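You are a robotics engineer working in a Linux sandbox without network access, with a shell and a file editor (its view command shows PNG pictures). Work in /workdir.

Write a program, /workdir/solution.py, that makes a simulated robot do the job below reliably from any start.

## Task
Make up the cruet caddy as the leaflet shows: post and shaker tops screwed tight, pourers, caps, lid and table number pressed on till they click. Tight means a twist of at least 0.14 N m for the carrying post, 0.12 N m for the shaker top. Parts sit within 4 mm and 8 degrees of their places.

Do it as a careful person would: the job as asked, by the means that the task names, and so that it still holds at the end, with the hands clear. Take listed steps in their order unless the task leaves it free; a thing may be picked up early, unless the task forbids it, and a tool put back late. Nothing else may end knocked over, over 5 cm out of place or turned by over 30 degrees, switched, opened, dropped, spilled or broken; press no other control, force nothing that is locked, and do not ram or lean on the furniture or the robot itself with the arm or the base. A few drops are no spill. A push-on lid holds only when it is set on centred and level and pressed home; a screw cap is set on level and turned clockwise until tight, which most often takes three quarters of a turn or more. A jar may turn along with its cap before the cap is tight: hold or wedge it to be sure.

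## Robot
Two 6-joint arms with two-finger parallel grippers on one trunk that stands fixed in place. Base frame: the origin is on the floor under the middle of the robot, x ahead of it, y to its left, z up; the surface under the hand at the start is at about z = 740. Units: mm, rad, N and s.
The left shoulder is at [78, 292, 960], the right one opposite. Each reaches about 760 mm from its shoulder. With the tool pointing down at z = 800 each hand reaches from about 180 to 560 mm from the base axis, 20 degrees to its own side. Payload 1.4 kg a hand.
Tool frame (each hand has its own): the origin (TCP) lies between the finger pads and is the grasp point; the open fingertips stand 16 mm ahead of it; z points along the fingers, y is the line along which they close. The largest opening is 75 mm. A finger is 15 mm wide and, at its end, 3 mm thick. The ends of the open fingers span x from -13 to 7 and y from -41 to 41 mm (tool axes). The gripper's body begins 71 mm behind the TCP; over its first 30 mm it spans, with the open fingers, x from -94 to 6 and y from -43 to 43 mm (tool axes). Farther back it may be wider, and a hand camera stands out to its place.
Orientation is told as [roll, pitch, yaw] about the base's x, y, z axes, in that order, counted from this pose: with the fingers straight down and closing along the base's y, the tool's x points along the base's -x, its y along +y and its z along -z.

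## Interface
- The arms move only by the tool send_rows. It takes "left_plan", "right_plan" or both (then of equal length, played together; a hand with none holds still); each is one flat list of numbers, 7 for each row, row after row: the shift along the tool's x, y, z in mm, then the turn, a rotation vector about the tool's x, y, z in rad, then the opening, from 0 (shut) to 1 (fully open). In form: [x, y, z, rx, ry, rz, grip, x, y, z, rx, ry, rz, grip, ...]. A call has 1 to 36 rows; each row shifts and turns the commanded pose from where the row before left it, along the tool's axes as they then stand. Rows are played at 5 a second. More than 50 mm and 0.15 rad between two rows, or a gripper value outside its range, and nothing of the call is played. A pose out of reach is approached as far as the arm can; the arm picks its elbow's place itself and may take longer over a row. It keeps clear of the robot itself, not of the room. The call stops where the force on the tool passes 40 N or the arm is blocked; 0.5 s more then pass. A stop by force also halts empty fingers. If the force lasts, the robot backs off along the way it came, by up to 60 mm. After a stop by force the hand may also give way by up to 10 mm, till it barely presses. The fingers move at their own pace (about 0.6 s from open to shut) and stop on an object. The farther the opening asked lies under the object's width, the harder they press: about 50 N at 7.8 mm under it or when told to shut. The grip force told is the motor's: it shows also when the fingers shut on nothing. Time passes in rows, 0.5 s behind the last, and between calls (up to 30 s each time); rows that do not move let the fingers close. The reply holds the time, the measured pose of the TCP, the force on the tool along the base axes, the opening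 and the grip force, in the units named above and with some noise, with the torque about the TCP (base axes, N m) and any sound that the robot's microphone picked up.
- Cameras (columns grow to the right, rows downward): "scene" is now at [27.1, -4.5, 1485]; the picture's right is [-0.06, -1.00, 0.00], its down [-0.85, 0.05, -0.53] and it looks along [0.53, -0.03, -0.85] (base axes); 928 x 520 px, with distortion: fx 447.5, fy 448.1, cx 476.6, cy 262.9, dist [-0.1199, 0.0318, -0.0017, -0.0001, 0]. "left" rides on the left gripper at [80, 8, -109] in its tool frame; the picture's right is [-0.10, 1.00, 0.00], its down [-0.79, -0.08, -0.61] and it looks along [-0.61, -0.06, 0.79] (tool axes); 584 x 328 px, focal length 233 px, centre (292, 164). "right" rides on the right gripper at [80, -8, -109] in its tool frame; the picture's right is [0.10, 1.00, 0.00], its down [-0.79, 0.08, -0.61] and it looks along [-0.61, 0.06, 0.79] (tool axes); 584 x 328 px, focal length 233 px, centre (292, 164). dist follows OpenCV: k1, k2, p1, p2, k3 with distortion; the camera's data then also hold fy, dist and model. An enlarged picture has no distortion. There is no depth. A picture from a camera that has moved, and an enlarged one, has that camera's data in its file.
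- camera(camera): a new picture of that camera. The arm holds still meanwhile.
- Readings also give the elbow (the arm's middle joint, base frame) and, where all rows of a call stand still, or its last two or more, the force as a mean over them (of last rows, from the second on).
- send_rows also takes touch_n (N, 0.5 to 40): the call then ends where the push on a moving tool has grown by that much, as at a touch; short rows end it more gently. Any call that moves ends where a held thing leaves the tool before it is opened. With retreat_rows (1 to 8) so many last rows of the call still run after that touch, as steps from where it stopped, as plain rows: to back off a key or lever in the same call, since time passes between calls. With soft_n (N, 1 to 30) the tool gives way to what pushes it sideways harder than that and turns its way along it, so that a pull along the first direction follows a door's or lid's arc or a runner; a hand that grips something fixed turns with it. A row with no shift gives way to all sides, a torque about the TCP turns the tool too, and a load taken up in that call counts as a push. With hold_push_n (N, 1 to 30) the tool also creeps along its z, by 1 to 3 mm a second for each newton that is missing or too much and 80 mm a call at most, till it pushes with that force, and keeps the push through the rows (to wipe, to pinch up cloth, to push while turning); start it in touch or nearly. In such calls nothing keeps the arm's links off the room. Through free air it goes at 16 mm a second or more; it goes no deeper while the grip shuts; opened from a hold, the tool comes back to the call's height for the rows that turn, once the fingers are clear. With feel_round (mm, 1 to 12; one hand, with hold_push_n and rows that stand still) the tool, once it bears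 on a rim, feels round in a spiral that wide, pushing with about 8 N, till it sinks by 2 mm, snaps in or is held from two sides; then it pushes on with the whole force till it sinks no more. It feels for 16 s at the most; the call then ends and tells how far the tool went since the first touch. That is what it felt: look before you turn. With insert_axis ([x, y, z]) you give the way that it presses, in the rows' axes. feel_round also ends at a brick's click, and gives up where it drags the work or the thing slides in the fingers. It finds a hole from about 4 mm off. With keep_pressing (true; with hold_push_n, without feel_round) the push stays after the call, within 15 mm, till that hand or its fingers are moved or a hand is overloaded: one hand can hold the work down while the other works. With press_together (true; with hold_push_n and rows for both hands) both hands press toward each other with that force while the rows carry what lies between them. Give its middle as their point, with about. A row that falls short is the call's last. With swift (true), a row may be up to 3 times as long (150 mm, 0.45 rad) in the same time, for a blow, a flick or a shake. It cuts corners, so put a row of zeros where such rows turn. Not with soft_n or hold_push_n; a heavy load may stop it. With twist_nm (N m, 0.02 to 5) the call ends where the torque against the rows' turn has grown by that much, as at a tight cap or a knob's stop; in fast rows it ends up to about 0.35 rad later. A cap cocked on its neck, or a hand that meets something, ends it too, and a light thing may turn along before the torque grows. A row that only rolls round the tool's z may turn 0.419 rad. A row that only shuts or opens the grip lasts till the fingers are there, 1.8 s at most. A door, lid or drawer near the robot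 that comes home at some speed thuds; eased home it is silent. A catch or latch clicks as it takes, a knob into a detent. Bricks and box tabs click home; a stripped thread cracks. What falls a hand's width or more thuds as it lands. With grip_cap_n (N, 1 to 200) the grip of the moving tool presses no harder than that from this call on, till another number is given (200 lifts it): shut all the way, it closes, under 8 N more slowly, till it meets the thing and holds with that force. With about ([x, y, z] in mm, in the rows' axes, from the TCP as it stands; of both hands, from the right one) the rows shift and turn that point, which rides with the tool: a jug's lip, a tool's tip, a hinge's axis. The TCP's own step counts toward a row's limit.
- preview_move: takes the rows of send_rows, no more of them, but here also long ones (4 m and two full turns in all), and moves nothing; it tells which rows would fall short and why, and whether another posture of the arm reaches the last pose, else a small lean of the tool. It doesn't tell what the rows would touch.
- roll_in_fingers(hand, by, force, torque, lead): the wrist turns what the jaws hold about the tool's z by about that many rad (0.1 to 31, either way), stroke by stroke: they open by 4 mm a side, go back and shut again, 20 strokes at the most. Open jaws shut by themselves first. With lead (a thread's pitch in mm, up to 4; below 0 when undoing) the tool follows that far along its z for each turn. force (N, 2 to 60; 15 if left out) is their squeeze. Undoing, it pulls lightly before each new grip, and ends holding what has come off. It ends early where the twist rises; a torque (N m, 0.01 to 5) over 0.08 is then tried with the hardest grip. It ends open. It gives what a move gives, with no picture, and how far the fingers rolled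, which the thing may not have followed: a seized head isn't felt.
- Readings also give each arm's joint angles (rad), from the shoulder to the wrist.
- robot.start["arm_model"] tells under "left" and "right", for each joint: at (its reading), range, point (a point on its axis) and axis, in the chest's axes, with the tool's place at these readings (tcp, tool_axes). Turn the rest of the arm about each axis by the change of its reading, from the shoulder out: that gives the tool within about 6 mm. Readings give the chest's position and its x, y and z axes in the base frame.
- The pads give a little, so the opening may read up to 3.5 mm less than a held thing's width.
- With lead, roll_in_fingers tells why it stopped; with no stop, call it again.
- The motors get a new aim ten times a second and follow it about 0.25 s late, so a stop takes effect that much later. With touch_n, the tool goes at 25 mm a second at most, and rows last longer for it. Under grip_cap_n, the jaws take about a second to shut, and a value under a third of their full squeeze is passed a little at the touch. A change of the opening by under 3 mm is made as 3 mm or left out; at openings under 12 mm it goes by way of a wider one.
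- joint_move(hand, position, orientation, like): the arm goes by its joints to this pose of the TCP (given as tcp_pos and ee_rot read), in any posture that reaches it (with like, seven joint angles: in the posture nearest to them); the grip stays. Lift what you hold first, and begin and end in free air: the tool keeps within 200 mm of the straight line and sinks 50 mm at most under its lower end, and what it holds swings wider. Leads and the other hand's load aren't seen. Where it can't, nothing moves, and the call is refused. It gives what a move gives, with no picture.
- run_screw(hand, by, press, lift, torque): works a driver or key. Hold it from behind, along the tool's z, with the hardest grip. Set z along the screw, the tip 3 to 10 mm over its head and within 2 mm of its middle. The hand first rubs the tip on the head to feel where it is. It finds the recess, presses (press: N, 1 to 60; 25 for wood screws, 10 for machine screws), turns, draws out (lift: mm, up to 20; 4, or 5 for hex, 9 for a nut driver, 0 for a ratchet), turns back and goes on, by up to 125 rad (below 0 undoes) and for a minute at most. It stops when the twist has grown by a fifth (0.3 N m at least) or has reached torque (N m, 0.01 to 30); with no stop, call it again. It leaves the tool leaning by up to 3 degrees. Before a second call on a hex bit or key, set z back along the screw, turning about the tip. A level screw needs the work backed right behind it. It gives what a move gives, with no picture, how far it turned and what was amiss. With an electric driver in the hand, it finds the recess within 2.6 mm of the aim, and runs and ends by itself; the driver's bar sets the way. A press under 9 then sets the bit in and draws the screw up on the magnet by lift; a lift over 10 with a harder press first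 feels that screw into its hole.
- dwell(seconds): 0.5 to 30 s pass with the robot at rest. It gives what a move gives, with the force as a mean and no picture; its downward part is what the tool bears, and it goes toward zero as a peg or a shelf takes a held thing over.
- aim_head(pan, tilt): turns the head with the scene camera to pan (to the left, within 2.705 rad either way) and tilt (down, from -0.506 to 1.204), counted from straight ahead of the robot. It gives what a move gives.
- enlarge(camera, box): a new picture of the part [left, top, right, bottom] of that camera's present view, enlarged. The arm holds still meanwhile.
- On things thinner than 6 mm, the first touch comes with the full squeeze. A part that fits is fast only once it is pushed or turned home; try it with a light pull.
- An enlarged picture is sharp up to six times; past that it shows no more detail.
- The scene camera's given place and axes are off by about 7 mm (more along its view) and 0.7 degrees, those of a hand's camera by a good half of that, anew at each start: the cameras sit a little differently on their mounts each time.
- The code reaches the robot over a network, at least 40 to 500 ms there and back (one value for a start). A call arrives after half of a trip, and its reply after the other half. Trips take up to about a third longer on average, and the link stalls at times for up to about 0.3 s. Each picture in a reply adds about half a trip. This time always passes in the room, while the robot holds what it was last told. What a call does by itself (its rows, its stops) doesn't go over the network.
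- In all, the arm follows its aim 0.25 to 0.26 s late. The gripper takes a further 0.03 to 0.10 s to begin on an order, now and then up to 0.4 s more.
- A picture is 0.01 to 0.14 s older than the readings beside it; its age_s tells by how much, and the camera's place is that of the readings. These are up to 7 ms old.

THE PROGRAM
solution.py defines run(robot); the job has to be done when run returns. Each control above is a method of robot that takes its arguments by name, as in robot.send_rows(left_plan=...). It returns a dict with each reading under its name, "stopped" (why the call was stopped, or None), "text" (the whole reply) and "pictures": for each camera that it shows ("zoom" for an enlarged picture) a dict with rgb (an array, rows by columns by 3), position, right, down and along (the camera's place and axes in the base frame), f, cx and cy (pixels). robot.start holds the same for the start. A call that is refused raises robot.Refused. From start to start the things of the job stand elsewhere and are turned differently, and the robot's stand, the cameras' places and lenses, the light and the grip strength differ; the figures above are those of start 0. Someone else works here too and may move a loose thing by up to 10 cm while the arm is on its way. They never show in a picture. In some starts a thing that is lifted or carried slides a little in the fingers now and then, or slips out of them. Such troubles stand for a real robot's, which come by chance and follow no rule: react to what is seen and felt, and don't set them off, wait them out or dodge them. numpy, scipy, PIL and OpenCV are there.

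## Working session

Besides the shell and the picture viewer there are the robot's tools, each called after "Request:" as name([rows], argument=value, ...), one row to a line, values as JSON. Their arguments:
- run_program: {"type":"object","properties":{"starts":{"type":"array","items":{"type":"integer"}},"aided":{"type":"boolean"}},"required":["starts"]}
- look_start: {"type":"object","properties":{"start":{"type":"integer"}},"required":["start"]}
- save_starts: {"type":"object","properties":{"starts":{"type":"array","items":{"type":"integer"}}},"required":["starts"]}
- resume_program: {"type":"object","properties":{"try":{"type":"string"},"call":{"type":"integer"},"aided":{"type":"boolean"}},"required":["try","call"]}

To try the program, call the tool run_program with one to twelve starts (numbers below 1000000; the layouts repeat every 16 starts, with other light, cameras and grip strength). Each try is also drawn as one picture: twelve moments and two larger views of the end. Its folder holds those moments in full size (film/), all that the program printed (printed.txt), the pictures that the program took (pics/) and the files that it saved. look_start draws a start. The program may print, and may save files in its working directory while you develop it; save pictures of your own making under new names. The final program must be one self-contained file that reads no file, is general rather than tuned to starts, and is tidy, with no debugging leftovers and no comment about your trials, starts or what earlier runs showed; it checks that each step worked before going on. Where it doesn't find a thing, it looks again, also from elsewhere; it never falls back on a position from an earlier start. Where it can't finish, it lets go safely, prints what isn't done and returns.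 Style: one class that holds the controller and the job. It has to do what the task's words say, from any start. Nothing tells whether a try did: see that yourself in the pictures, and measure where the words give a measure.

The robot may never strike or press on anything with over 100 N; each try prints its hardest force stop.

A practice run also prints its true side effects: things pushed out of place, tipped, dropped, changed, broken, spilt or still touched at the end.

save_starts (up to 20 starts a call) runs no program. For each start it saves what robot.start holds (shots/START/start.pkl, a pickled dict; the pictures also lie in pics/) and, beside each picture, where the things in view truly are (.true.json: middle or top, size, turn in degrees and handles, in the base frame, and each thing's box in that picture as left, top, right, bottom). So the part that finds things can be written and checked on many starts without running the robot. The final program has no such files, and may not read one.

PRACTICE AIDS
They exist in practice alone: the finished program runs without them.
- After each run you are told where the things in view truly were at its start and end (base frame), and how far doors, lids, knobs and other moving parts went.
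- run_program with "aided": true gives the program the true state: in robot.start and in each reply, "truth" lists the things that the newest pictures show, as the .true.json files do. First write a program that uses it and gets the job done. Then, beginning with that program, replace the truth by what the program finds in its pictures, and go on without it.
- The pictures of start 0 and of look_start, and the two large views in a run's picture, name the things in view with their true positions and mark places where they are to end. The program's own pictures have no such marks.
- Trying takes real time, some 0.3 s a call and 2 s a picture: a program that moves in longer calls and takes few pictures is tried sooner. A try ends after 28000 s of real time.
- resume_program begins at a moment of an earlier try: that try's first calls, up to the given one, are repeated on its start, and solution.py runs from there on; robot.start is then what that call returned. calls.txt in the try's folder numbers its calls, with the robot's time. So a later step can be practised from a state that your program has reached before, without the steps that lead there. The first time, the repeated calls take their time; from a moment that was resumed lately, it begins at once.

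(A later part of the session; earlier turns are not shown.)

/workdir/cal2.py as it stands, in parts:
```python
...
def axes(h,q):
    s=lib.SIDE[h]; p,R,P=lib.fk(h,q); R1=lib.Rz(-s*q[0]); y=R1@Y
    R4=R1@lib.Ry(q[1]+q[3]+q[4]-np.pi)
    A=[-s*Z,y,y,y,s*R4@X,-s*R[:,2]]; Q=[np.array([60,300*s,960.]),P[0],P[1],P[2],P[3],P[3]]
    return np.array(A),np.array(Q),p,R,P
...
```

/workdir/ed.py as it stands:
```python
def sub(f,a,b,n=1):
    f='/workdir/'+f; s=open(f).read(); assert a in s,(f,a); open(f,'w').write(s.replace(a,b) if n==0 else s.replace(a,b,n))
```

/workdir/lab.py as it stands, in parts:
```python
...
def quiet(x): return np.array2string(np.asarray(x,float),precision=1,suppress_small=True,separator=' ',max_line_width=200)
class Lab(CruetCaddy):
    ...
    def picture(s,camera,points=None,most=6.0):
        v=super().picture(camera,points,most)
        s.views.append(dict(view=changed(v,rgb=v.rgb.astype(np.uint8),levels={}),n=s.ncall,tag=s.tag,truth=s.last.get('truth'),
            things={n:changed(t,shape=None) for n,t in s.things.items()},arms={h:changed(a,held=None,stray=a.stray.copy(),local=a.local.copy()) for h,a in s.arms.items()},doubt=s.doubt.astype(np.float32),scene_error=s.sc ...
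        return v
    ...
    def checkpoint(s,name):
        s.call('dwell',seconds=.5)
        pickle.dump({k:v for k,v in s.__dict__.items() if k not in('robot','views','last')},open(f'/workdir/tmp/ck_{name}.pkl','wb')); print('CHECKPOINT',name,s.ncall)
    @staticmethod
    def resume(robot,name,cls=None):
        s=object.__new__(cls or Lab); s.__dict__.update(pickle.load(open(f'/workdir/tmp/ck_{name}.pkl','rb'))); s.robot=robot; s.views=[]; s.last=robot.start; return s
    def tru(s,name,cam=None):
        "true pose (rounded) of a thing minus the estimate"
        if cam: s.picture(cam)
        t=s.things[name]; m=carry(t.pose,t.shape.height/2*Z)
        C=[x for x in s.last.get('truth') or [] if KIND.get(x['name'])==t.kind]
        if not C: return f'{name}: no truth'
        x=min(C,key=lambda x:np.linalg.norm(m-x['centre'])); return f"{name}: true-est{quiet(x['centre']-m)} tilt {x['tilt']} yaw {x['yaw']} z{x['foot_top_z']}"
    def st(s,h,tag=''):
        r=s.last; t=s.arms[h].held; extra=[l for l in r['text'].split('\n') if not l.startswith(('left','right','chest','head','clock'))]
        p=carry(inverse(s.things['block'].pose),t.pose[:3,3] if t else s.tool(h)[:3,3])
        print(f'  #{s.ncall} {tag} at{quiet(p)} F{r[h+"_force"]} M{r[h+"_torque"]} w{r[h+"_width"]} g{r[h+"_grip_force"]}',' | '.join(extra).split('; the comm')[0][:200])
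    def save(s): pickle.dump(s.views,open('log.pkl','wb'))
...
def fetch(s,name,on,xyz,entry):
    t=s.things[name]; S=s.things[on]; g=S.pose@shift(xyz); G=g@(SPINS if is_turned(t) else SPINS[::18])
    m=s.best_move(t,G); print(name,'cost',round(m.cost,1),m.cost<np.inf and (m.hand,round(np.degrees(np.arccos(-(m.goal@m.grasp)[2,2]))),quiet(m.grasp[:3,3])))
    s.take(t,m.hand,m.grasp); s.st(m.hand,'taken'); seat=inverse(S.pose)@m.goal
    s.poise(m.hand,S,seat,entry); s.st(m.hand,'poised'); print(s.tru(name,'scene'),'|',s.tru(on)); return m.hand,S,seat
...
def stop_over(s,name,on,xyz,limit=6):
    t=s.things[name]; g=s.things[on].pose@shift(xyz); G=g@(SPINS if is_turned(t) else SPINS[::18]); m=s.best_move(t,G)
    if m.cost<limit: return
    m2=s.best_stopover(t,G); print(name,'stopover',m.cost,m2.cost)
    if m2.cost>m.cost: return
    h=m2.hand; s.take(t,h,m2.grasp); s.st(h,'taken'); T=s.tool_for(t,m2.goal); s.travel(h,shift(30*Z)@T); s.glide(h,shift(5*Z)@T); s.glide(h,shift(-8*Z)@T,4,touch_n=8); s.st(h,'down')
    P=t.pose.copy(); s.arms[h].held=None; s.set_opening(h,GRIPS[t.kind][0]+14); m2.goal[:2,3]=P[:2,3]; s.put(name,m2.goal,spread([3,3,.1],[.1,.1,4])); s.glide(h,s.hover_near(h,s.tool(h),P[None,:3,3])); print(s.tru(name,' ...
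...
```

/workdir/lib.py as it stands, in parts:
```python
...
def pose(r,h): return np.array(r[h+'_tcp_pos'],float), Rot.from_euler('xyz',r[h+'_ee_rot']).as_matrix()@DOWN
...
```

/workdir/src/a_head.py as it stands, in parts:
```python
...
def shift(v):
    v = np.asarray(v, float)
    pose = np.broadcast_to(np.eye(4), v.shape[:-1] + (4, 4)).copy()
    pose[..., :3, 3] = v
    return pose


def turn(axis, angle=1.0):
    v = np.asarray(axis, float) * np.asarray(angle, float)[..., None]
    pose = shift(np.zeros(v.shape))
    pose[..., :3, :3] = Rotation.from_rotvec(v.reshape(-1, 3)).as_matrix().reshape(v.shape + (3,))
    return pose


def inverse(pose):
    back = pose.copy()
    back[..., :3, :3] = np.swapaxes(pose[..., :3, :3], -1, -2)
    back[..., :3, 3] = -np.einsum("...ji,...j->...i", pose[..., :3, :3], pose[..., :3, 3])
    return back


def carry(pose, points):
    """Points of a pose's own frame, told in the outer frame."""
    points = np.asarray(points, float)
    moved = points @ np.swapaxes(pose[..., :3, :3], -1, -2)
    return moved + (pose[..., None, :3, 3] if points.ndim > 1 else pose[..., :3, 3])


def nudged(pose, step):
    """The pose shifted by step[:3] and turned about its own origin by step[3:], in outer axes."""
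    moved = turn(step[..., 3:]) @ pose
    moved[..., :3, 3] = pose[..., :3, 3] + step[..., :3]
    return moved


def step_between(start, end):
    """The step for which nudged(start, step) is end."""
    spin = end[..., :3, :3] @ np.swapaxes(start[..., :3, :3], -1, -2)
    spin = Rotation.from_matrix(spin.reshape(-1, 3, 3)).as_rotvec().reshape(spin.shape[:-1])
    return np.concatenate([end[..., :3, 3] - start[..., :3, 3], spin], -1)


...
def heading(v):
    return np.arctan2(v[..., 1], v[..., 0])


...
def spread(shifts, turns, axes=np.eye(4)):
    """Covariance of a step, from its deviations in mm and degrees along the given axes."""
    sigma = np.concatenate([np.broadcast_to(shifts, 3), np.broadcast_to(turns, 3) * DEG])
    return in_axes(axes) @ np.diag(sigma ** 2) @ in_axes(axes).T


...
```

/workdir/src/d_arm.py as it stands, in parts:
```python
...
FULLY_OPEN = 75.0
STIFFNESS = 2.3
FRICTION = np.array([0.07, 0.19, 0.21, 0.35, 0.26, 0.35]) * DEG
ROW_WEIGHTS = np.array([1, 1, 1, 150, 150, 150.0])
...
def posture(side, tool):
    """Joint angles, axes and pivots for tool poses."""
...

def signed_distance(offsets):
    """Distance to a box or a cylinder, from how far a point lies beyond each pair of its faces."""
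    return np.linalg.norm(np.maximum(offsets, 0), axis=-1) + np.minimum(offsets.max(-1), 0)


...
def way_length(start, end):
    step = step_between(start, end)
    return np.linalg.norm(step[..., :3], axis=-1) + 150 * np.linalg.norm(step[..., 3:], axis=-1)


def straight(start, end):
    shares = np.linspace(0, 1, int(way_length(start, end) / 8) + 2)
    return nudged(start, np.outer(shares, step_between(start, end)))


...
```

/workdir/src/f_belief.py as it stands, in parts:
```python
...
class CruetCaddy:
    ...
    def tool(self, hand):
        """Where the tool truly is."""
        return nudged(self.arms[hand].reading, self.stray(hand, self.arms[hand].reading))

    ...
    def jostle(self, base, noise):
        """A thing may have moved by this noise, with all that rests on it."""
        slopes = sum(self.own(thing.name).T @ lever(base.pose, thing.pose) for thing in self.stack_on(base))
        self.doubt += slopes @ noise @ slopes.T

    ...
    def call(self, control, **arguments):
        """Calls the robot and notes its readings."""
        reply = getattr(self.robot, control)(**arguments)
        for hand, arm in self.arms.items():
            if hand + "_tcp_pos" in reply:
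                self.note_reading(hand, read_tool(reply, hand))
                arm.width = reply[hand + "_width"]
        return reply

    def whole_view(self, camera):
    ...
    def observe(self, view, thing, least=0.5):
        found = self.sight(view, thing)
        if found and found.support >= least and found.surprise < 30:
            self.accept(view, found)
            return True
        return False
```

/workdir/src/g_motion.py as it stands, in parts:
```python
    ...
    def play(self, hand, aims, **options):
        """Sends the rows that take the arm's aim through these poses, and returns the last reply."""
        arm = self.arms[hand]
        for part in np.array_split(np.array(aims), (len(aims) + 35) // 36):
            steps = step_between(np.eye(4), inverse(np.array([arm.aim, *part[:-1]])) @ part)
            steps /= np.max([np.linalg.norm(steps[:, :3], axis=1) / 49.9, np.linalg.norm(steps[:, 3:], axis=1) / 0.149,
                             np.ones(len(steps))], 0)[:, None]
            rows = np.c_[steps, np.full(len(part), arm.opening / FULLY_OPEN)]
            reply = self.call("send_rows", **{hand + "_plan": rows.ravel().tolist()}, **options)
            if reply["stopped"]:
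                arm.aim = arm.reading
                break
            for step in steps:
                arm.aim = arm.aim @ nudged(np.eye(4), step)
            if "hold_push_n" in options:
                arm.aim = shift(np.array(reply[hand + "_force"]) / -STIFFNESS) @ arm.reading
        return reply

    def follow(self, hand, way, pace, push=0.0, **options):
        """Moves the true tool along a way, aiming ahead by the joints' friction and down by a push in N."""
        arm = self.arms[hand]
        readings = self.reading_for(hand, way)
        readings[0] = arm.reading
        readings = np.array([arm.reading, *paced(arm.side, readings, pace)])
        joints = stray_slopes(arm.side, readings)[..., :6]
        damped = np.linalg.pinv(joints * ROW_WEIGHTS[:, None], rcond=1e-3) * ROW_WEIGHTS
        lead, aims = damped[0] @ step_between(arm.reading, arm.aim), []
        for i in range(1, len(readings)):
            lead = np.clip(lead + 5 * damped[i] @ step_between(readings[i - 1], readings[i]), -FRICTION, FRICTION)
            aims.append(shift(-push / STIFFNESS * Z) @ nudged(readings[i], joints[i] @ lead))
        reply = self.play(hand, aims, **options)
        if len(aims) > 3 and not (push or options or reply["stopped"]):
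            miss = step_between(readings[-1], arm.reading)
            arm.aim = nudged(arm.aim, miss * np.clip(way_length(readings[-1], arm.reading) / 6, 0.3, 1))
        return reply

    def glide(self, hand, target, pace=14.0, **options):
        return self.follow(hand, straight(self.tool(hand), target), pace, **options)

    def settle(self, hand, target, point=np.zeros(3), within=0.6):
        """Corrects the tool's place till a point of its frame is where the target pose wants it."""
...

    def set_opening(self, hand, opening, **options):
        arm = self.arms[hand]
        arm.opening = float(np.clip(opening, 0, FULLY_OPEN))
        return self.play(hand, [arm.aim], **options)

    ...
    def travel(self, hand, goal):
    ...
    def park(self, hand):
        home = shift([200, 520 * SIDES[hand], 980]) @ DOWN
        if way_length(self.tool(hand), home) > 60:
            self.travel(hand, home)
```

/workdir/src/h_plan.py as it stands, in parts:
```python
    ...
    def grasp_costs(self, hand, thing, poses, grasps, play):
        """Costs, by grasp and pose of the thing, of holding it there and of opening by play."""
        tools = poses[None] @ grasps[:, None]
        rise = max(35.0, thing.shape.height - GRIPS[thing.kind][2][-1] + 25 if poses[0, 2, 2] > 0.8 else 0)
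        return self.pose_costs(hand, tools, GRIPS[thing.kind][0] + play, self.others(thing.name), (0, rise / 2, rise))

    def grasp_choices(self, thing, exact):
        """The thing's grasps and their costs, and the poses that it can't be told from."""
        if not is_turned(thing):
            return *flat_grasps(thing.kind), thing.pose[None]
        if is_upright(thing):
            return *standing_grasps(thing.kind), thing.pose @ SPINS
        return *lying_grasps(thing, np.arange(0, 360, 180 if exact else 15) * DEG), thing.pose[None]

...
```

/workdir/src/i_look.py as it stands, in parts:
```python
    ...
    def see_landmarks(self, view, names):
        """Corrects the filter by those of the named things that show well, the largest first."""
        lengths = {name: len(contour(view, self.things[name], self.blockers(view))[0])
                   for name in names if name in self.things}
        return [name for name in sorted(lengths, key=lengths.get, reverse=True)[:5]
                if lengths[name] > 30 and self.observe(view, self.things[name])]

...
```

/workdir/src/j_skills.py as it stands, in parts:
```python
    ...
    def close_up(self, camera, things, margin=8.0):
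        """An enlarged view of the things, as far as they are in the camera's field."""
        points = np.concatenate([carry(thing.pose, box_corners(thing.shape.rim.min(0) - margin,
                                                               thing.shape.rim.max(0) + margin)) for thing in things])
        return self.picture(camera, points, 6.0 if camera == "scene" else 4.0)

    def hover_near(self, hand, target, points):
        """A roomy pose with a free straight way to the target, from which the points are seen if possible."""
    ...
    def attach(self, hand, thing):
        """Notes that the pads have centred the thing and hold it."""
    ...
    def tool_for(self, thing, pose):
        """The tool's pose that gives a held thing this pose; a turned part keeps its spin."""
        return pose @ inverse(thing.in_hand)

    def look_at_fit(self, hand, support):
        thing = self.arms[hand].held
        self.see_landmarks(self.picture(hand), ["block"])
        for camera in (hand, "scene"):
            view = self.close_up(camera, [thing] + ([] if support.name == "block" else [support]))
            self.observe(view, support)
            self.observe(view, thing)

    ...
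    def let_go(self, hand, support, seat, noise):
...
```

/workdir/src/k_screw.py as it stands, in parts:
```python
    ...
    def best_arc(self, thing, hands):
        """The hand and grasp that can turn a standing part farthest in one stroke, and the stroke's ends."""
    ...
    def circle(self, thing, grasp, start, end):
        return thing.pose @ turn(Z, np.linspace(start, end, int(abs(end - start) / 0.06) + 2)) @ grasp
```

```bash
cd /workdir
python3 - <<'EOF'
import sys; sys.path.insert(0,'/workdir')
from ed import sub
sub('src/d_arm.py','STIFFNESS = 2.3\n','COMPLIANCE = 1e-3 / np.array([88, 250, 250, 10.6, 10.5, 10])\n')
sub('src/d_arm.py','def signed_distance(','''def bent(side, tools, changes):
    """The tool poses after turns about the joints' axes."""
    arm = posture(side, tools)
    for joint in reversed(range(6)):
        pivots = arm.pivots[..., joint, :]
        tools = shift(pivots) @ turn(arm.axes[..., joint, :], changes[..., joint]) @ shift(-pivots) @ tools
    return tools


def leads_for_push(side, tools, point):
    """How far each soft joint must aim ahead for a point of the tool to push straight down with 1 N."""
    arm = posture(side, tools)
    return -COMPLIANCE * np.cross(arm.axes, carry(tools, point)[..., None, :] - arm.pivots)[..., 2]


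def signed_distance(''')
sub('src/g_motion.py','''            if "hold_push_n" in options:
                arm.aim = shift(np.array(reply[hand + "_force"]) / -STIFFNESS) @ arm.reading
''','')
sub('src/g_motion.py','''        lead, aims = damped[0] @ step_between(arm.reading, arm.aim), []
        for i in range(1, len(readings)):
            lead = np.clip(lead + 5 * damped[i] @ step_between(readings[i - 1], readings[i]), -FRICTION, FRICTION)
            aims.append(shift(-push / STIFFNESS * Z) @ nudged(readings[i], joints[i] @ lead))
''','''        leads = [damped[0] @ step_between(arm.reading, arm.aim)]
        for slopes, step in zip(damped[1:], step_between(readings[:-1], readings[1:])):
            leads.append(np.clip(leads[-1] + 5 * slopes @ step, -FRICTION, FRICTION))
        aims = bent(arm.side, readings, leads + push * leads_for_push(arm.side, readings, 8 * Z))[1:]
''')
sub('src/g_motion.py','''    def set_opening(''','''    def lower(self, hand, target, point, steered):
        """Steps down to the target, steering over the first mm, till it bears; tells the height that is left."""
        arm, start = self.arms[hand], self.tool(hand)
        gap = lambda: step_between(self.tool(hand) @ shift(point), target @ shift(point))
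        height, sunk, least = -gap()[2], 0.0, np.inf
        while -gap()[2] > 0.7 and sunk - (height + gap()[2]) < 6:
            step = gap() * 0.7 * (height + gap()[2] < steered)
            step[3:] = 0
            step[2] = -1.5 if height + gap()[2] < steered + 3 else -2.5
            sunk -= step[2]
            reply = self.play(hand, [nudged(arm.aim, step)])
            least = min(least, reply[hand + "_force"][2])
            if reply["stopped"] or reply[hand + "_force"][2] > max(least, 0) + 9:
                break
        return -gap()[2]

    def press(self, hand, point, most):
        """Pushes straight down, ever harder till it clicks, and eases off; tells whether it clicked."""
        arm, heard = self.arms[hand], len(self.sounds)
        rest, leads, force = arm.reading, leads_for_push(arm.side, arm.reading, point), 3.0
        ramp = lambda start, end: bent(arm.side, rest, np.outer(np.linspace(start, end, 2 + int(abs(end - start) / 2)), leads))
        while force < most + 10 and "snap" not in self.sounds[heard:]:
            reply = self.play(hand, ramp(force, force + 4)[1:])
            force += 4
            if reply["stopped"] or reply[hand + "_force"][2] > most or way_length(rest, arm.reading) > 14 + force:
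                break
        self.play(hand, ramp(force, 0)[1:])
        return "snap" in self.sounds[heard:]

    def set_opening(''')
sub('src/f_belief.py','''                arm.width = reply[hand + "_width"]
''','''                arm.width = reply[hand + "_width"]
        self.sounds += str(reply.get("heard", "")).replace(",", " ").split()
''')
EOF
cat >> lab.py <<'EOF'
def peck(s,h,S,seat,entry,offs):
    t=s.arms[h].held; p=t.in_hand[:3,3]
    for o in offs:
        G=lambda g:shift([*o,g])@s.tool_for(t,S.pose@seat)
        s.settle(h,G(entry+3),p); left=s.lower(h,G(entry-6),p,5); d=carry(inverse(S.pose@seat),t.pose[:3,3]); print('  peck',o,'in' if left<2.5 else 'RIM',quiet(d),s.last[h+'_force'])
        s.glide(h,shift((entry+5-d[2])*Z)@s.tool(h),4); s.look_at_fit(h,S)
EOF
cat > solution.py <<'EOF'
import sys; sys.path.insert(0,'/workdir')
from lab import *
def run(robot):
    s=Lab.resume(robot,'pourer 1'); s.verbose=False; h='right'; a=s.arms[h]; t=a.held; S=s.things['oil']; seat=inverse(S.pose)@t.pose; seat=shift(101.5*Z)@turn(Z,heading(seat[:3,0]))
    try:
        peck(s,h,S,seat,10.5,[(1.5,0),(0,-1.5),(-2.5,0),(0,2.5)]); p=t.in_hand[:3,3]
        s.settle(h,s.tool_for(t,S.pose@shift(14*Z)@seat),p); print(s.lower(h,s.tool_for(t,S.pose@seat),p,5),s.press(h,p,24)); s.st(h,'pressed'); s.let_go(h,S,seat,spread(.3,.5)); print(s.tru('pourer 1','scene'))
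        h,S,seat=fetch(s,'cap 1','pourer 1',[0,0,37],13.5); s.checkpoint('cap 1'); t=s.arms[h].held; p=t.in_hand[:3,3]
        peck(s,h,S,seat,13.5,[(0,0),(1,0),(0,-1),(-1.5,0),(0,1.5),(2,0),(0,-2.5)])
        s.settle(h,s.tool_for(t,S.pose@shift(17*Z)@seat),p); print(s.lower(h,s.tool_for(t,S.pose@shift(-8*Z)@seat),p,5),s.tru('cap 1','scene')); print(s.press(h,p,24)); s.st(h,'pressed'); s.let_go(h,S,seat,spread(.3,.5)); print(s.tru('cap 1','scene'),s.tru('oil'))
        s.checkpoint('cap done')
    finally: s.save(); print(s.ncall,s.last['clock'])
EOF
```

```text
(no output)
```

Request:
resume_program(try="025_start0", call=333, aided=true)

```text
start 0: the program ran to its end; ended at 780 s after 236 calls; force stops 0; side effects: none; picture: runs/030_start0/film.png
truly, at the start (base frame, mm): cruet caddy block middle [440.0, 117.0, 761.0], turned -3.0 degrees; ceramic oil cruet middle [513.0, 350.0, 796.0], turned -136.0 degrees; ceramic vinegar cruet middle [651.0, 146.0, 796.0], turned 83.0 degrees; salt shaker middle [507.0, 520.0, 771.0], turned -100.0 degrees; pepper shaker middle [668.0, 269.0, 771.0], turned -124.0 degrees; toothpick pot middle [326.0, 256.0, 774.0], turned 72.0 degrees; napkin pack middle [679.0, 76.0, 782.0], turned -168.0 degrees; tapas menu middle [675.0, -120.0, 806.0], turned -117.0 degrees; carrying post middle [557.0, -383.0, 818.0], turned -91.0 degrees; table number middle [333.0, -435.0, 752.0], turned 167.0 degrees; steel pourer middle [480.0, -51.0, 751.0], turned -61.0 degrees; pourer cap middle [489.0, -239.0, 747.0], turned 79.0 degrees; steel pourer middle [662.0, -255.0, 751.0], turned 69.0 degrees; pourer cap middle [344.0, -281.0, 747.0], turned 25.0 degrees; shaker top middle [517.0, 242.0, 749.0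], turned -98.0 degrees; shaker top middle [339.0, 440.0, 749.0], turned 41.0 degrees
truly, at the end (base frame, mm): cruet caddy block middle [437.0, 117.0, 761.0], turned -2.0 degrees; ceramic oil cruet middle [364.0, 128.0, 808.0], turned -163.0 degrees; ceramic vinegar cruet middle [514.0, 121.0, 808.0], turned 67.0 degrees; salt shaker middle [507.0, 520.0, 771.0], turned -100.0 degrees; pepper shaker middle [668.0, 269.0, 771.0], turned -124.0 degrees; toothpick pot middle [326.0, 256.0, 774.0], turned 72.0 degrees; napkin pack middle [380.0, 180.0, 794.0], turned 176.0 degrees; tapas menu middle [498.0, 176.0, 814.0], turned 178.0 degrees; carrying post middle [438.0, 125.0, 844.0], turned -32.0 degrees; table number middle [438.0, 125.0, 919.0], turned -102.0 degrees; steel pourer middle [364.0, 128.0, 878.0], turned -124.0 degrees; pourer cap middle [451.0, 208.0, 749.0], turned -17.0 degrees; steel pourer middle [662.0, -255.0, 751.0], turned 69.0 degrees; shaker top middle [518.0, 242.0, 749.0], turned -98.0 degrees; shaker top middle [339.0, 440.0, 749.0], turned 41.0 degrees; toothpick pot lid middle [539.0, 455.0, 755.0], turned 6.0 degrees
  peck (1.5, 0) in [ 3.6 -1.   6.6] [-1.3, -2.5, 3.1]
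  peck (0, -1.5) in [-0.4 -1.1  5. ] [0.0, -0.2, 3.2]
  peck (-2.5, 0) in [0.4 1.8 6.5] [0.3, -0.1, 3.0]
  peck (0, 2.5) in [3.2 0.8 4.8] [-1.1, -0.8, 1.8]
0.4724174466836075 True
  #406 pressed at[-73.6   8.6 111.7] F[-1.6, -2.0, -1.4] M[-0.05, 0.01, -0.03] w21.4 g49.7 
pourer 1: true-est[ 0.2 -0.4 -0.8] tilt 0 yaw -123.0 z[852.0, 903.0]
cap 1 cost 4.2 ('right', 80, '[-11.3   0.    9.6]')
  #421 taken at[  56.  -362.1   37.3] F[-2.4, -0.5, -0.9] M[-0.04, -0.08, 0.02] w13.4 g50.2 
  #433 poised at[-74.4   8.8 167.7] F[0.0, 0.8, -3.5] M[0.06, -0.07, -0.01] w13.2 g50.5 
cap 1: true-est[-1.2  0.1  0.3] tilt 1 yaw -126.0 z[908.0, 927.0] | pourer 1: true-est[ 0.1 -0.6 -0.6] tilt 0 yaw -123.0 z[852.0, 903.0]
CHECKPOINT cap 1 435
  peck (0, 0) RIM [ 1.7  0.6 10.1] [-1.2, -2.7, 2.5]
  peck (1, 0) RIM [ 2.7 -0.9 10.2] [0.1, 0.4, 1.6]
  peck (0, -1) in [-0.7 -1.   6.6] [0.4, -0.1, 3.8]
  peck (-1.5, 0) in [-0.1  1.1  7.8] [0.2, -0.5, 3.0]
  peck (0, 1.5) in [2.1 0.6 7.5] [-0.3, 0.1, 1.9]
  peck (2, 0) in [ 2.4 -1.3  5.9] [-1.1, -2.9, 2.3]
  peck (0, -2.5) in [-0.9 -1.6  5.2] [-0.7, 0.7, 2.3]
9.533768080774848 cap 1: true-est[-0.4  0.9  2.2] tilt 2 yaw -127.0 z[894.0, 912.0]
   #564 STOP send_rows stopped in row 3 (right hand): the arm was blocked; the commanded pose is now the measured one
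False
  #565 pressed at[-67.9  15.7 216.8] F[0.0, 0.0, -2.5] M[-0.01, 0.07, 0.07] w13.2 g50.1 stops so far: 1
cap 1: true-est[  88.    80.1 -150.3] tilt 180 yaw -17.0 z[740.0, 758.0] oil: true-est[0.9 0.6 0.1] tilt 0 yaw -163.0 z[752.0, 864.0]
CHECKPOINT cap done 569
569 779.7
```

```bash
cd /workdir && python3 - <<'EOF'
import sys; sys.path.insert(0,'/workdir')
from ed import sub
sub('src/g_motion.py','''            if reply["stopped"] or reply[hand + "_force"][2] > most or way_length(rest, arm.reading) > 14 + force:
                break
        self.play(hand, ramp(force, 0)[1:])
''','''            if reply["stopped"] or reply[hand + "_force"][2] > most or way_length(rest, arm.reading) > 14 + force:
                break
        self.play(hand, straight(arm.aim, rest)[::-2][::-1] if reply["stopped"] else ramp(force, 0)[1:])
''')
EOF
cat > solution.py <<'EOF'
import sys; sys.path.insert(0,'/workdir')
from lab import *
def run(robot):
    s=Lab.resume(robot,'cap 1'); s.verbose=False; h='right'; a=s.arms[h]; t=a.held; S=s.things['pourer 1']; seat=inverse(S.pose)@t.pose; seat=shift(37*Z)@turn(Z,heading(seat[:3,0])); p=t.in_hand[:3,3]
    try:
        s.settle(h,shift([-.7,-.7,0])@s.tool_for(t,S.pose@shift(17*Z)@seat),p); print(s.lower(h,shift([-.7,-.7,0])@s.tool_for(t,S.pose@shift(-8*Z)@seat),p,5),s.tru('cap 1','scene'))
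        rest=a.reading; L=leads_for_push(-1,rest,p); f0=0
        for f in (3,6,9,12,14,16):
            r=s.play(h,bent(-1,rest,np.outer(np.linspace(f0,f,3)[1:],L))); f0=f; s.st(h,f'f{f} lag {np.linalg.norm((a.aim-a.reading)[:3,3]):.0f}'); s.close_up(h,[t]); print('    ',s.tru('cap 1','scene'),s.tru('oil')[:36])
            if r['stopped'] or 'heard' in r: break
    finally: s.save(); print(s.ncall,s.last['clock'])
EOF
```

```text
(no output)
```

Request:
resume_program(try="030_start0", call=435, aided=true)

```text
start 0: the program ran to its end; ended at 695 s after 33 calls; force stops 0; side effects: cruet tip0 is still touched; picture: runs/031_start0/film.png
truly, at the start (base frame, mm): cruet caddy block middle [440.0, 117.0, 761.0], turned -3.0 degrees; ceramic oil cruet middle [513.0, 350.0, 796.0], turned -136.0 degrees; ceramic vinegar cruet middle [651.0, 146.0, 796.0], turned 83.0 degrees; salt shaker middle [507.0, 520.0, 771.0], turned -100.0 degrees; pepper shaker middle [668.0, 269.0, 771.0], turned -124.0 degrees; toothpick pot middle [326.0, 256.0, 774.0], turned 72.0 degrees; napkin pack middle [679.0, 76.0, 782.0], turned -168.0 degrees; tapas menu middle [675.0, -120.0, 806.0], turned -117.0 degrees; carrying post middle [557.0, -383.0, 818.0], turned -91.0 degrees; table number middle [333.0, -435.0, 752.0], turned 167.0 degrees; steel pourer middle [480.0, -51.0, 751.0], turned -61.0 degrees; pourer cap middle [489.0, -239.0, 747.0], turned 79.0 degrees; steel pourer middle [662.0, -255.0, 751.0], turned 69.0 degrees; pourer cap middle [344.0, -281.0, 747.0], turned 25.0 degrees; shaker top middle [517.0, 242.0, 749.0], turned -98.0 degrees; shaker top middle [339.0, 440.0, 749.0], turned 41.0 degrees
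truly, at the end (base frame, mm): cruet caddy block middle [437.0, 117.0, 761.0], turned -2.0 degrees; ceramic oil cruet middle [363.0, 127.0, 808.0], turned -162.0 degrees; ceramic vinegar cruet middle [514.0, 121.0, 808.0], turned 67.0 degrees; salt shaker middle [507.0, 520.0, 771.0], turned -100.0 degrees; pepper shaker middle [668.0, 269.0, 771.0], turned -124.0 degrees; toothpick pot middle [326.0, 256.0, 774.0], turned 72.0 degrees; napkin pack middle [380.0, 180.0, 794.0], turned 176.0 degrees; tapas menu middle [498.0, 176.0, 814.0], turned 178.0 degrees; carrying post middle [438.0, 125.0, 844.0], turned -32.0 degrees; table number middle [438.0, 125.0, 919.0], turned -102.0 degrees; steel pourer middle [363.0, 127.0, 878.0], turned -123.0 degrees; pourer cap middle [363.0, 127.0, 902.0], turned -127.0 degrees; steel pourer middle [662.0, -255.0, 751.0], turned 69.0 degrees; shaker top middle [517.0, 242.0, 749.0], turned -98.0 degrees; shaker top middle [339.0, 440.0, 749.0], turned 41.0 degrees; toothpick pot lid middle [539.0, 455.0, 755.0], turned 6.0 degrees
17.741066159754382 cap 1: true-est[ 0.3 -0.5  1.9] tilt 1 yaw -127.0 z[902.0, 920.0]
  #451 f3 lag 13 at[-75.2   7.8 151.3] F[-0.9, -2.0, 4.2] M[-0.03, 0.04, 0.04] w13.2 g50.5 
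     cap 1: true-est[0.9 0.6 0.5] tilt 1 yaw -127.0 z[893.0, 912.0] oil: true-est[ 0.1 -0.3  0. ] tilt 1
  #454 f6 lag 33 at[-75.6   7.4 150.1] F[2.6, 1.9, 5.2] M[0.02, 0.04, 0.01] w13.2 g50.1 
     cap 1: true-est[ 2.2 -0.2  1. ] tilt 1 yaw -127.0 z[893.0, 912.0] oil: true-est[ 0.1 -0.3  0. ] tilt 0
  #457 f9 lag 51 at[-76.4   6.2 147.4] F[0.9, 2.4, 6.2] M[0.12, -0.14, 0.02] w13.2 g50.2 
     cap 1: true-est[2.1 0.9 3.5] tilt 1 yaw -127.0 z[893.0, 912.0] oil: true-est[ 0.1 -0.3  0. ] tilt 0
  #460 f12 lag 71 at[-75.1   4.7 145.5] F[0.4, 1.3, 11.5] M[0.07, -0.11, -0.01] w13.2 g50.4 
     cap 1: true-est[1.8 2.5 5.5] tilt 0 yaw -127.0 z[893.0, 911.0] oil: true-est[ 0.1 -0.3  0. ] tilt 0
  #463 f14 lag 82 at[-76.    4.8 142.6] F[-0.1, -0.5, 14.4] M[0.22, -0.18, 0.0] w13.2 g50.0 
     cap 1: true-est[2.6 2.7 8.4] tilt 0 yaw -127.0 z[893.0, 911.0] oil: true-est[ 0.1 -0.3  0. ] tilt 0
  #466 f16 lag 94 at[-75.6   2.9 141.1] F[1.1, 1.8, 16.3] M[0.13, -0.11, -0.01] w13.2 g50.1 
     cap 1: true-est[ 2.4  3.9 10. ] tilt 0 yaw -127.0 z[893.0, 911.0] oil: true-est[ 0.1 -0.3  0. ] tilt 0
468 694.2
```

```bash
cd /workdir
cat >> lab.py <<'EOF'
def regrip(s,name):
    t=s.things[name]; grasps,own,poses=s.grasp_choices(t,True); best=(np.inf,)
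    for h in SIDES:
        c=s.grasp_costs(h,t,poses,grasps,12)+3*own[:,None]; i,j=np.unravel_index(c.argmin(),c.shape)
        if c[i,j]<best[0]: best=(c[i,j],h,inverse(t.pose)@poses[j]@grasps[i])
    c,h,g=best; print('regrip',round(c,1),h,round(np.degrees(np.arccos(-g[2,2])))); a=s.arms[h]; s.park(OTHER[h]); a.opening=GRIPS[t.kind][0]+14
    s.travel(h,s.hover_near(h,t.pose@g,t.pose[None,:3,3])); s.see_landmarks(s.picture(h),['block']); s.observe(s.close_up(h,[t],20),t); s.glide(h,shift(8*Z)@t.pose@g); s.observe(s.close_up(h,[t],20),t); s.glide(h,t.pose@g,6); s.settle(h,t.pose@g); s.set_opening(h,0); s.attach(h,t); return h
EOF
cat > solution.py <<'EOF'
import sys; sys.path.insert(0,'/workdir')
from lab import *
def run(robot):
    s=Lab.resume(robot,'cap 1'); s.verbose=False; h='right'; a=s.arms[h]; t=a.held; S=s.things['pourer 1']; seat=inverse(S.pose)@t.pose; seat=shift(41*Z)@turn(Z,heading(seat[:3,0])); p=t.in_hand[:3,3]
    try:
        s.settle(h,shift([-.7,-.7,0])@s.tool_for(t,S.pose@shift(13*Z)@seat),p); print(s.lower(h,shift([-.7,-.7,0])@s.tool_for(t,S.pose@seat),p,5),s.tru('cap 1','scene'))
        print(s.press(h,p,3)); s.st(h,'pressed'); s.let_go(h,S,seat,spread(.3,.5)); print(s.tru('cap 1','scene'))
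        h=regrip(s,'cap 1'); a=s.arms[h]; t=a.held; s.checkpoint('cap regrip')
        rest=a.reading; L=leads_for_push(a.side,rest,t.in_hand[:3,3]); f0=0
        for f in (5,10,14,18,22,26,30,35):
            r=s.play(h,bent(a.side,rest,np.outer(np.linspace(f0,f,3)[1:],L))); f0=f; s.st(h,f'f{f} lag {np.linalg.norm((a.aim-a.reading)[:3,3]):.0f}'); s.close_up(h,[t]); print('    ',s.tru('cap 1'),s.tru('oil')[:36])
            if r['stopped'] or 'heard' in r: break
    finally: s.save(); print(s.ncall,s.last['clock'])
EOF
```

```text
(no output)
```

Request:
resume_program(try="030_start0", call=435, aided=true)

```text
start 0: the program ran to its end; ended at 718 s after 44 calls; force stops 0; side effects: cruet tip0 is still touched; picture: runs/032_start0/film.png
truly, at the start (base frame, mm): cruet caddy block middle [440.0, 117.0, 761.0], turned -3.0 degrees; ceramic oil cruet middle [513.0, 350.0, 796.0], turned -136.0 degrees; ceramic vinegar cruet middle [651.0, 146.0, 796.0], turned 83.0 degrees; salt shaker middle [507.0, 520.0, 771.0], turned -100.0 degrees; pepper shaker middle [668.0, 269.0, 771.0], turned -124.0 degrees; toothpick pot middle [326.0, 256.0, 774.0], turned 72.0 degrees; napkin pack middle [679.0, 76.0, 782.0], turned -168.0 degrees; tapas menu middle [675.0, -120.0, 806.0], turned -117.0 degrees; carrying post middle [557.0, -383.0, 818.0], turned -91.0 degrees; table number middle [333.0, -435.0, 752.0], turned 167.0 degrees; steel pourer middle [480.0, -51.0, 751.0], turned -61.0 degrees; pourer cap middle [489.0, -239.0, 747.0], turned 79.0 degrees; steel pourer middle [662.0, -255.0, 751.0], turned 69.0 degrees; pourer cap middle [344.0, -281.0, 747.0], turned 25.0 degrees; shaker top middle [517.0, 242.0, 749.0], turned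 -98.0 degrees; shaker top middle [339.0, 440.0, 749.0], turned 41.0 degrees
truly, at the end (base frame, mm): cruet caddy block middle [437.0, 117.0, 761.0], turned -2.0 degrees; ceramic oil cruet middle [362.0, 126.0, 808.0], turned -162.0 degrees; ceramic vinegar cruet middle [514.0, 121.0, 808.0], turned 67.0 degrees; pepper shaker middle [668.0, 269.0, 771.0], turned -124.0 degrees; toothpick pot middle [326.0, 256.0, 774.0], turned 72.0 degrees; napkin pack middle [380.0, 180.0, 794.0], turned 176.0 degrees; carrying post middle [438.0, 125.0, 844.0], turned -32.0 degrees; table number middle [438.0, 125.0, 919.0], turned -102.0 degrees; steel pourer middle [362.0, 126.0, 877.0], turned -123.0 degrees; pourer cap middle [362.0, 126.0, 901.0], turned -125.0 degrees; steel pourer middle [662.0, -255.0, 751.0], turned 69.0 degrees; pourer cap middle [344.0, -281.0, 747.0], turned 25.0 degrees; shaker top middle [517.0, 242.0, 749.0], turned -98.0 degrees; shaker top middle [339.0, 440.0, 749.0], turned 41.0 degrees; card foot middle [673.0, -119.0, 750.0], turned -116.0 degrees
6.140256848679655 cap 1: true-est[-0.2  0.2  1.5] tilt 1 yaw -127.0 z[902.0, 920.0]
False
  #452 pressed at[-75.7   9.6 153.9] F[2.3, 1.8, -2.1] M[-0.1, 0.12, 0.06] w13.2 g49.8 
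cap 1: true-est[-0.8 -1.7 -1.3] tilt 0 yaw -125.0 z[893.0, 911.0]
regrip 0.8 left 0
CHECKPOINT cap regrip 465
  #466 f5 lag 5 at[-76.8   8.8 153.5] F[3.1, -2.1, 6.7] M[-0.03, 0.08, 0.01] w13.2 g49.9 
     cap 1: true-est[ 1.1  1.1 -0.4] tilt 0 yaw -125.0 z[893.0, 911.0] oil: true-est[-0.6 -0.4 -0.1] tilt 0
  #468 f10 lag 11 at[-77.3   9.2 152.7] F[1.4, -0.5, 9.8] M[0.05, -0.03, 0.08] w13.2 g49.7 
     cap 1: true-est[1.4 0.5 0.1] tilt 0 yaw -125.0 z[893.0, 911.0] oil: true-est[-0.6 -0.4 -0.1] tilt 0
  #470 f14 lag 15 at[-77.9   8.6 152.1] F[-0.4, 1.0, 15.8] M[-0.03, 0.02, 0.04] w13.2 g50.4 
     cap 1: true-est[2.  1.  1.3] tilt 0 yaw -125.0 z[893.0, 911.0] oil: true-est[-0.6 -0.4 -0.1] tilt 0
  #472 f18 lag 19 at[-78.8   8.5 151.4] F[1.1, -0.5, 20.4] M[-0.04, 0.07, -0.01] w13.2 g50.0 
     cap 1: true-est[2.8 1.3 1.9] tilt 0 yaw -125.0 z[893.0, 911.0] oil: true-est[-0.6 -0.4 -0.1] tilt 0
  #474 f22 lag 22 at[-80.3   9.7 149.7] F[0.6, -0.8, 21.6] M[0.0, -0.04, 0.01] w13.2 g50.6 
     cap 1: true-est[4.4 0.  3.5] tilt 0 yaw -125.0 z[893.0, 911.0] oil: true-est[-0.6 -0.4 -0.1] tilt 0
  #476 f26 lag 26 at[-81.   10.3 148.2] F[-1.3, 0.5, 23.0] M[0.05, -0.14, 0.0] w13.2 g49.8 
     cap 1: true-est[ 4.8 -0.7  4.8] tilt 0 yaw -125.0 z[893.0, 911.0] oil: true-est[-0.6 -0.4 -0.1] tilt 0
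  #478 f30 lag 29 at[-81.8   9.9 145.8] F[1.2, -1.0, 25.8] M[0.14, -0.09, 0.0] w13.2 g49.9 heard: snap
     cap 1: true-est[ 5.5 -0.8  6.8] tilt 0 yaw -125.0 z[892.0, 910.0] oil: true-est[-0.6 -0.4 -0.1] tilt 0
479 717.6
```

```bash
cd /workdir
cat > solution.py <<'EOF'
import sys; sys.path.insert(0,'/workdir')
from lab import *
def run(robot):
    s=Lab.resume(robot,'cruets'); s.verbose=False; B=s.things['block']
    for n in('post','menu','napkins','oil','vinegar'): s.things[n].support='block'
    s.things['number'].support='post'
    for n in('menu','napkins','oil','vinegar'): s.things[n].pose=shift(2*Z)@s.things[n].pose
    s.jostle(B,spread([3,3,0],[0,0,1]))
    for n,on,z in [('pourer 1','oil',100.5),('pourer 2','vinegar',100.5),('cap 1','pourer 1',40),('cap 2','pourer 2',40)]: pass
    try:
        for name,on,xyz,entry in [('salt','block',[-75,-54,12],18),('pepper','block',[75,-54,12],18),('pot','block',[0,-54,12],18),('lid','pot',[0,0,45],23),('top 1','salt',[0,0,50],12)]:
            stop_over(s,name,on,xyz)
            h,S,seat=fetch(s,name,on,xyz,entry); t=s.arms[h].held; p=t.in_hand[:3,3]
            print('left',s.lower(h,s.tool_for(t,S.pose@seat),p,5 if name!='lid' else 20),s.last[h+'_force'],s.tru(name,'scene'))
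            if name=='lid': print(s.press(h,p,28)); s.st(h,'pressed')
            if name=='top 1': s.press(h,p,3)
            s.let_go(h,S,seat,spread(.5,.5)); print(s.tru(name,'scene'),s.tru(on))
        s.checkpoint('top set')
    finally: s.save(); print(s.ncall,s.last['clock'])
EOF
```

```text
(no output)
```

Request:
resume_program(try="024_start0", call=309, aided=true)

```text
start 0: the program ran to its end; ended at 790 s after 221 calls; force stops 0; side effects: none; picture: runs/033_start0/film.png
truly, at the start (base frame, mm): cruet caddy block middle [440.0, 117.0, 761.0], turned -3.0 degrees; ceramic oil cruet middle [513.0, 350.0, 796.0], turned -136.0 degrees; ceramic vinegar cruet middle [651.0, 146.0, 796.0], turned 83.0 degrees; salt shaker middle [507.0, 520.0, 771.0], turned -100.0 degrees; pepper shaker middle [668.0, 269.0, 771.0], turned -124.0 degrees; toothpick pot middle [326.0, 256.0, 774.0], turned 72.0 degrees; napkin pack middle [679.0, 76.0, 782.0], turned -168.0 degrees; tapas menu middle [675.0, -120.0, 806.0], turned -117.0 degrees; carrying post middle [557.0, -383.0, 818.0], turned -91.0 degrees; table number middle [333.0, -435.0, 752.0], turned 167.0 degrees; steel pourer middle [480.0, -51.0, 751.0], turned -61.0 degrees; pourer cap middle [489.0, -239.0, 747.0], turned 79.0 degrees; steel pourer middle [662.0, -255.0, 751.0], turned 69.0 degrees; pourer cap middle [344.0, -281.0, 747.0], turned 25.0 degrees; shaker top middle [517.0, 242.0, 749.0], turned -98.0 degrees; shaker top middle [339.0, 440.0, 749.0], turned 41.0 degrees
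truly, at the end (base frame, mm): cruet caddy block middle [437.0, 117.0, 761.0], turned -2.0 degrees; ceramic oil cruet middle [364.0, 127.0, 808.0], turned -162.0 degrees; ceramic vinegar cruet middle [514.0, 121.0, 808.0], turned 67.0 degrees; salt shaker middle [361.0, 64.0, 783.0], turned -134.0 degrees; pepper shaker middle [509.0, 60.0, 783.0], turned -73.0 degrees; toothpick pot middle [436.0, 62.0, 786.0], turned -148.0 degrees; napkin pack middle [380.0, 180.0, 794.0], turned 176.0 degrees; tapas menu middle [498.0, 176.0, 814.0], turned 178.0 degrees; carrying post middle [438.0, 125.0, 844.0], turned -32.0 degrees; table number middle [438.0, 125.0, 919.0], turned -102.0 degrees; steel pourer middle [480.0, -51.0, 751.0], turned -61.0 degrees; pourer cap middle [489.0, -239.0, 747.0], turned 79.0 degrees; steel pourer middle [662.0, -255.0, 751.0], turned 69.0 degrees; pourer cap middle [344.0, -281.0, 747.0], turned 25.0 degrees; shaker top middle [361.0, 64.0, 817.0], turned 139.0 degrees; toothpick pot lid middle [436.0, 62.0, 813.0], turned -48.0 degrees
 tilt 0 yaw -2.0 z[740.0, 782.0]
pepper cost 2.6 ('left', 40, '[ 1.9 -3.3 43.6]')
  #357 taken at[223.8 160.6  27.2] F[-0.5, -0.2, -2.1] M[-0.02, -0.06, -0.02] w34.4 g49.7 
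  #368 poised at[ 75.2 -53.8  33.6] F[-0.8, -0.2, -1.7] M[0.07, -0.02, 0.04] w34.4 g50.0 
pepper: true-est[-1.6 -0.3 -0.7] tilt 1 yaw -73.0 z[773.0, 836.0] | block: true-est[-0.   0.4  6. ] tilt 0 yaw -2.0 z[740.0, 782.0]
left -0.072154819996058 [-0.3, 0.2, 1.1] pepper: true-est[-0.4 -0.3  0.9] tilt 1 yaw -73.0 z[752.0, 815.0]
pepper: true-est[-1.1 -0.  -0.1] tilt 0 yaw -73.0 z[752.0, 814.0] block: true-est[-0.   0.4  6. ] tilt 0 yaw -2.0 z[740.0, 782.0]
pot cost 1.5 ('left', 0, '[ 0.  0. 43.]')
  #394 taken at[-113.3  136.6   30.1] F[0.4, -1.0, -2.9] M[0.07, -0.02, 0.03] w30.7 g49.6 
  #409 poised at[ -0.3 -53.9  34. ] F[-1.6, 2.7, -2.1] M[-0.01, -0.04, -0.01] w30.7 g49.8 
pot: true-est[ 1.1 -1.8 -0. ] tilt 1 yaw -152.0 z[774.0, 842.0] | block: true-est[0.1 0.3 6. ] tilt 0 yaw -2.0 z[740.0, 782.0]
left -0.19597598497273339 [-0.4, 1.4, 1.9] pot: true-est[ 0.5 -1.2  0.2] tilt 1 yaw -152.0 z[752.0, 820.0]
pot: true-est[ 1.  -0.7  0. ] tilt 0 yaw -152.0 z[752.0, 820.0] block: true-est[0.1 0.3 6. ] tilt 0 yaw -2.0 z[740.0, 782.0]
lid cost 1.8 ('left', 0, '[ 0.  0. 28.]')
  #438 taken at[ 97.7 339.9  33.2] F[-5.2, -1.3, -1.2] M[0.03, -0.05, 0.02] w30.7 g49.5 
  #454 poised at[ -1.5 -57.1  83.1] F[4.8, -4.0, -0.4] M[0.0, 0.02, 0.01] w30.7 g50.3 
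lid: true-est[-0.3 -1.7 -0.6] tilt 1 yaw -48.0 z[822.0, 853.0] | pot: true-est[-0.   0.5  0. ] tilt 0 yaw -152.0 z[752.0, 820.0]
left -0.3466745151957866 [0.6, 0.3, 9.2] lid: true-est[ 1.3 -1.4  0.9] tilt 1 yaw -48.0 z[797.0, 829.0]
True
  #478 pressed at[ -0.4 -53.9  57.5] F[-4.2, 3.0, 0.7] M[0.01, -0.03, -0.03] w30.7 g49.8 
lid: true-est[1.7 2.1 0.5] tilt 0 yaw -48.0 z[797.0, 828.0] pot: true-est[-0.   0.5  0. ] tilt 0 yaw -148.0 z[752.0, 820.0]
top 1 cost 3.1 ('left', 0, '[ 0.  0. 21.]')
  #494 taken at[ 77.6 127.2  32.6] F[1.5, 0.1, -2.1] M[0.0, -0.02, 0.01] w33.6 g49.6 
  #513 poised at[-74.9 -54.6  78.1] F[1.9, -1.5, -0.3] M[0.02, 0.04, 0.03] w33.6 g49.7 
top 1: true-est[ 0.7 -1.6 -0.2] tilt 0 yaw 138.0 z[818.0, 836.0] | salt: true-est[ 0.4 -0.1 -0.4] tilt 0 yaw -133.0 z[752.0, 814.0]
left 4.905373337221249 [0.0, -0.9, 9.7] top 1: true-est[ 0.2 -1.9  0.7] tilt 1 yaw 139.0 z[808.0, 827.0]
top 1: true-est[0.3 0.2 5.6] tilt 0 yaw 139.0 z[808.0, 826.0] salt: true-est[ 0.4 -0.1 -0.4] tilt 0 yaw -134.0 z[752.0, 814.0]
CHECKPOINT top set 530
530 790.5
```

```bash
cd /workdir
cat > solution.py <<'EOF'
import sys; sys.path.insert(0,'/workdir')
from lab import *
def run(robot):
    s=Lab.resume(robot,'top set'); s.verbose=False; t=s.things['top 1']; t.pose=shift(5*Z)@t.pose
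    try:
        m=s.best_arc(t,SIDES); print(m.hand,np.degrees([m.start,m.end,np.arccos(-m.grasp[2,2])])); h=m.hand; a=s.arms[h]; s.park(OTHER[h])
        a.opening=47; T=s.circle(t,m.grasp,m.start,m.end)[0]; s.travel(h,s.hover_near(h,T,t.pose[None,:3,3])); s.see_landmarks(s.picture(h),['block','salt']); s.glide(h,T)
        for k in range(6):
            s.see_landmarks(s.picture(h),['block','salt']); s.settle(h,s.circle(t,m.grasp,m.start,m.end)[0],within=1)
            s.set_opening(h,0); o=[s.last[h+'_torque'][2]]; A=np.linspace(m.start,m.end,3)
            for a0,a1 in zip(A,A[1:]):
                r=s.follow(h,s.circle(t,m.grasp,a0,a1),14,push=12 if k<4 else 25,twist_nm=.2); o.append(r[h+'_torque'][2]); s.picture('scene'); s.st(h,'stroke'); print('    ',s.tru('top 1'),s.tru('salt'))
                if r['stopped']: break
            s.play(h,straight(a.aim,a.reading)[1:]); s.set_opening(h,47); s.follow(h,s.circle(t,m.grasp,a1 if not r['stopped'] else heading((inverse(t.pose)@s.tool(h)@inverse(m.grasp))[:3,0]),m.start),30)
    finally: s.save(); print(s.ncall,s.last['clock'])
EOF
python3 - <<'EOF'
import sys; sys.path.insert(0,'/workdir')
from ed import sub
sub('solution.py',"a1 if not r['stopped'] else heading((inverse(t.pose)@s.tool(h)@inverse(m.grasp))[:3,0])","m.start-(m.start-heading((inverse(t.pose)@s.tool(h)@inverse(m.grasp))[:3,0])+.3)%(2*np.pi)+.3")
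EOF
```

```text
(no output)
```

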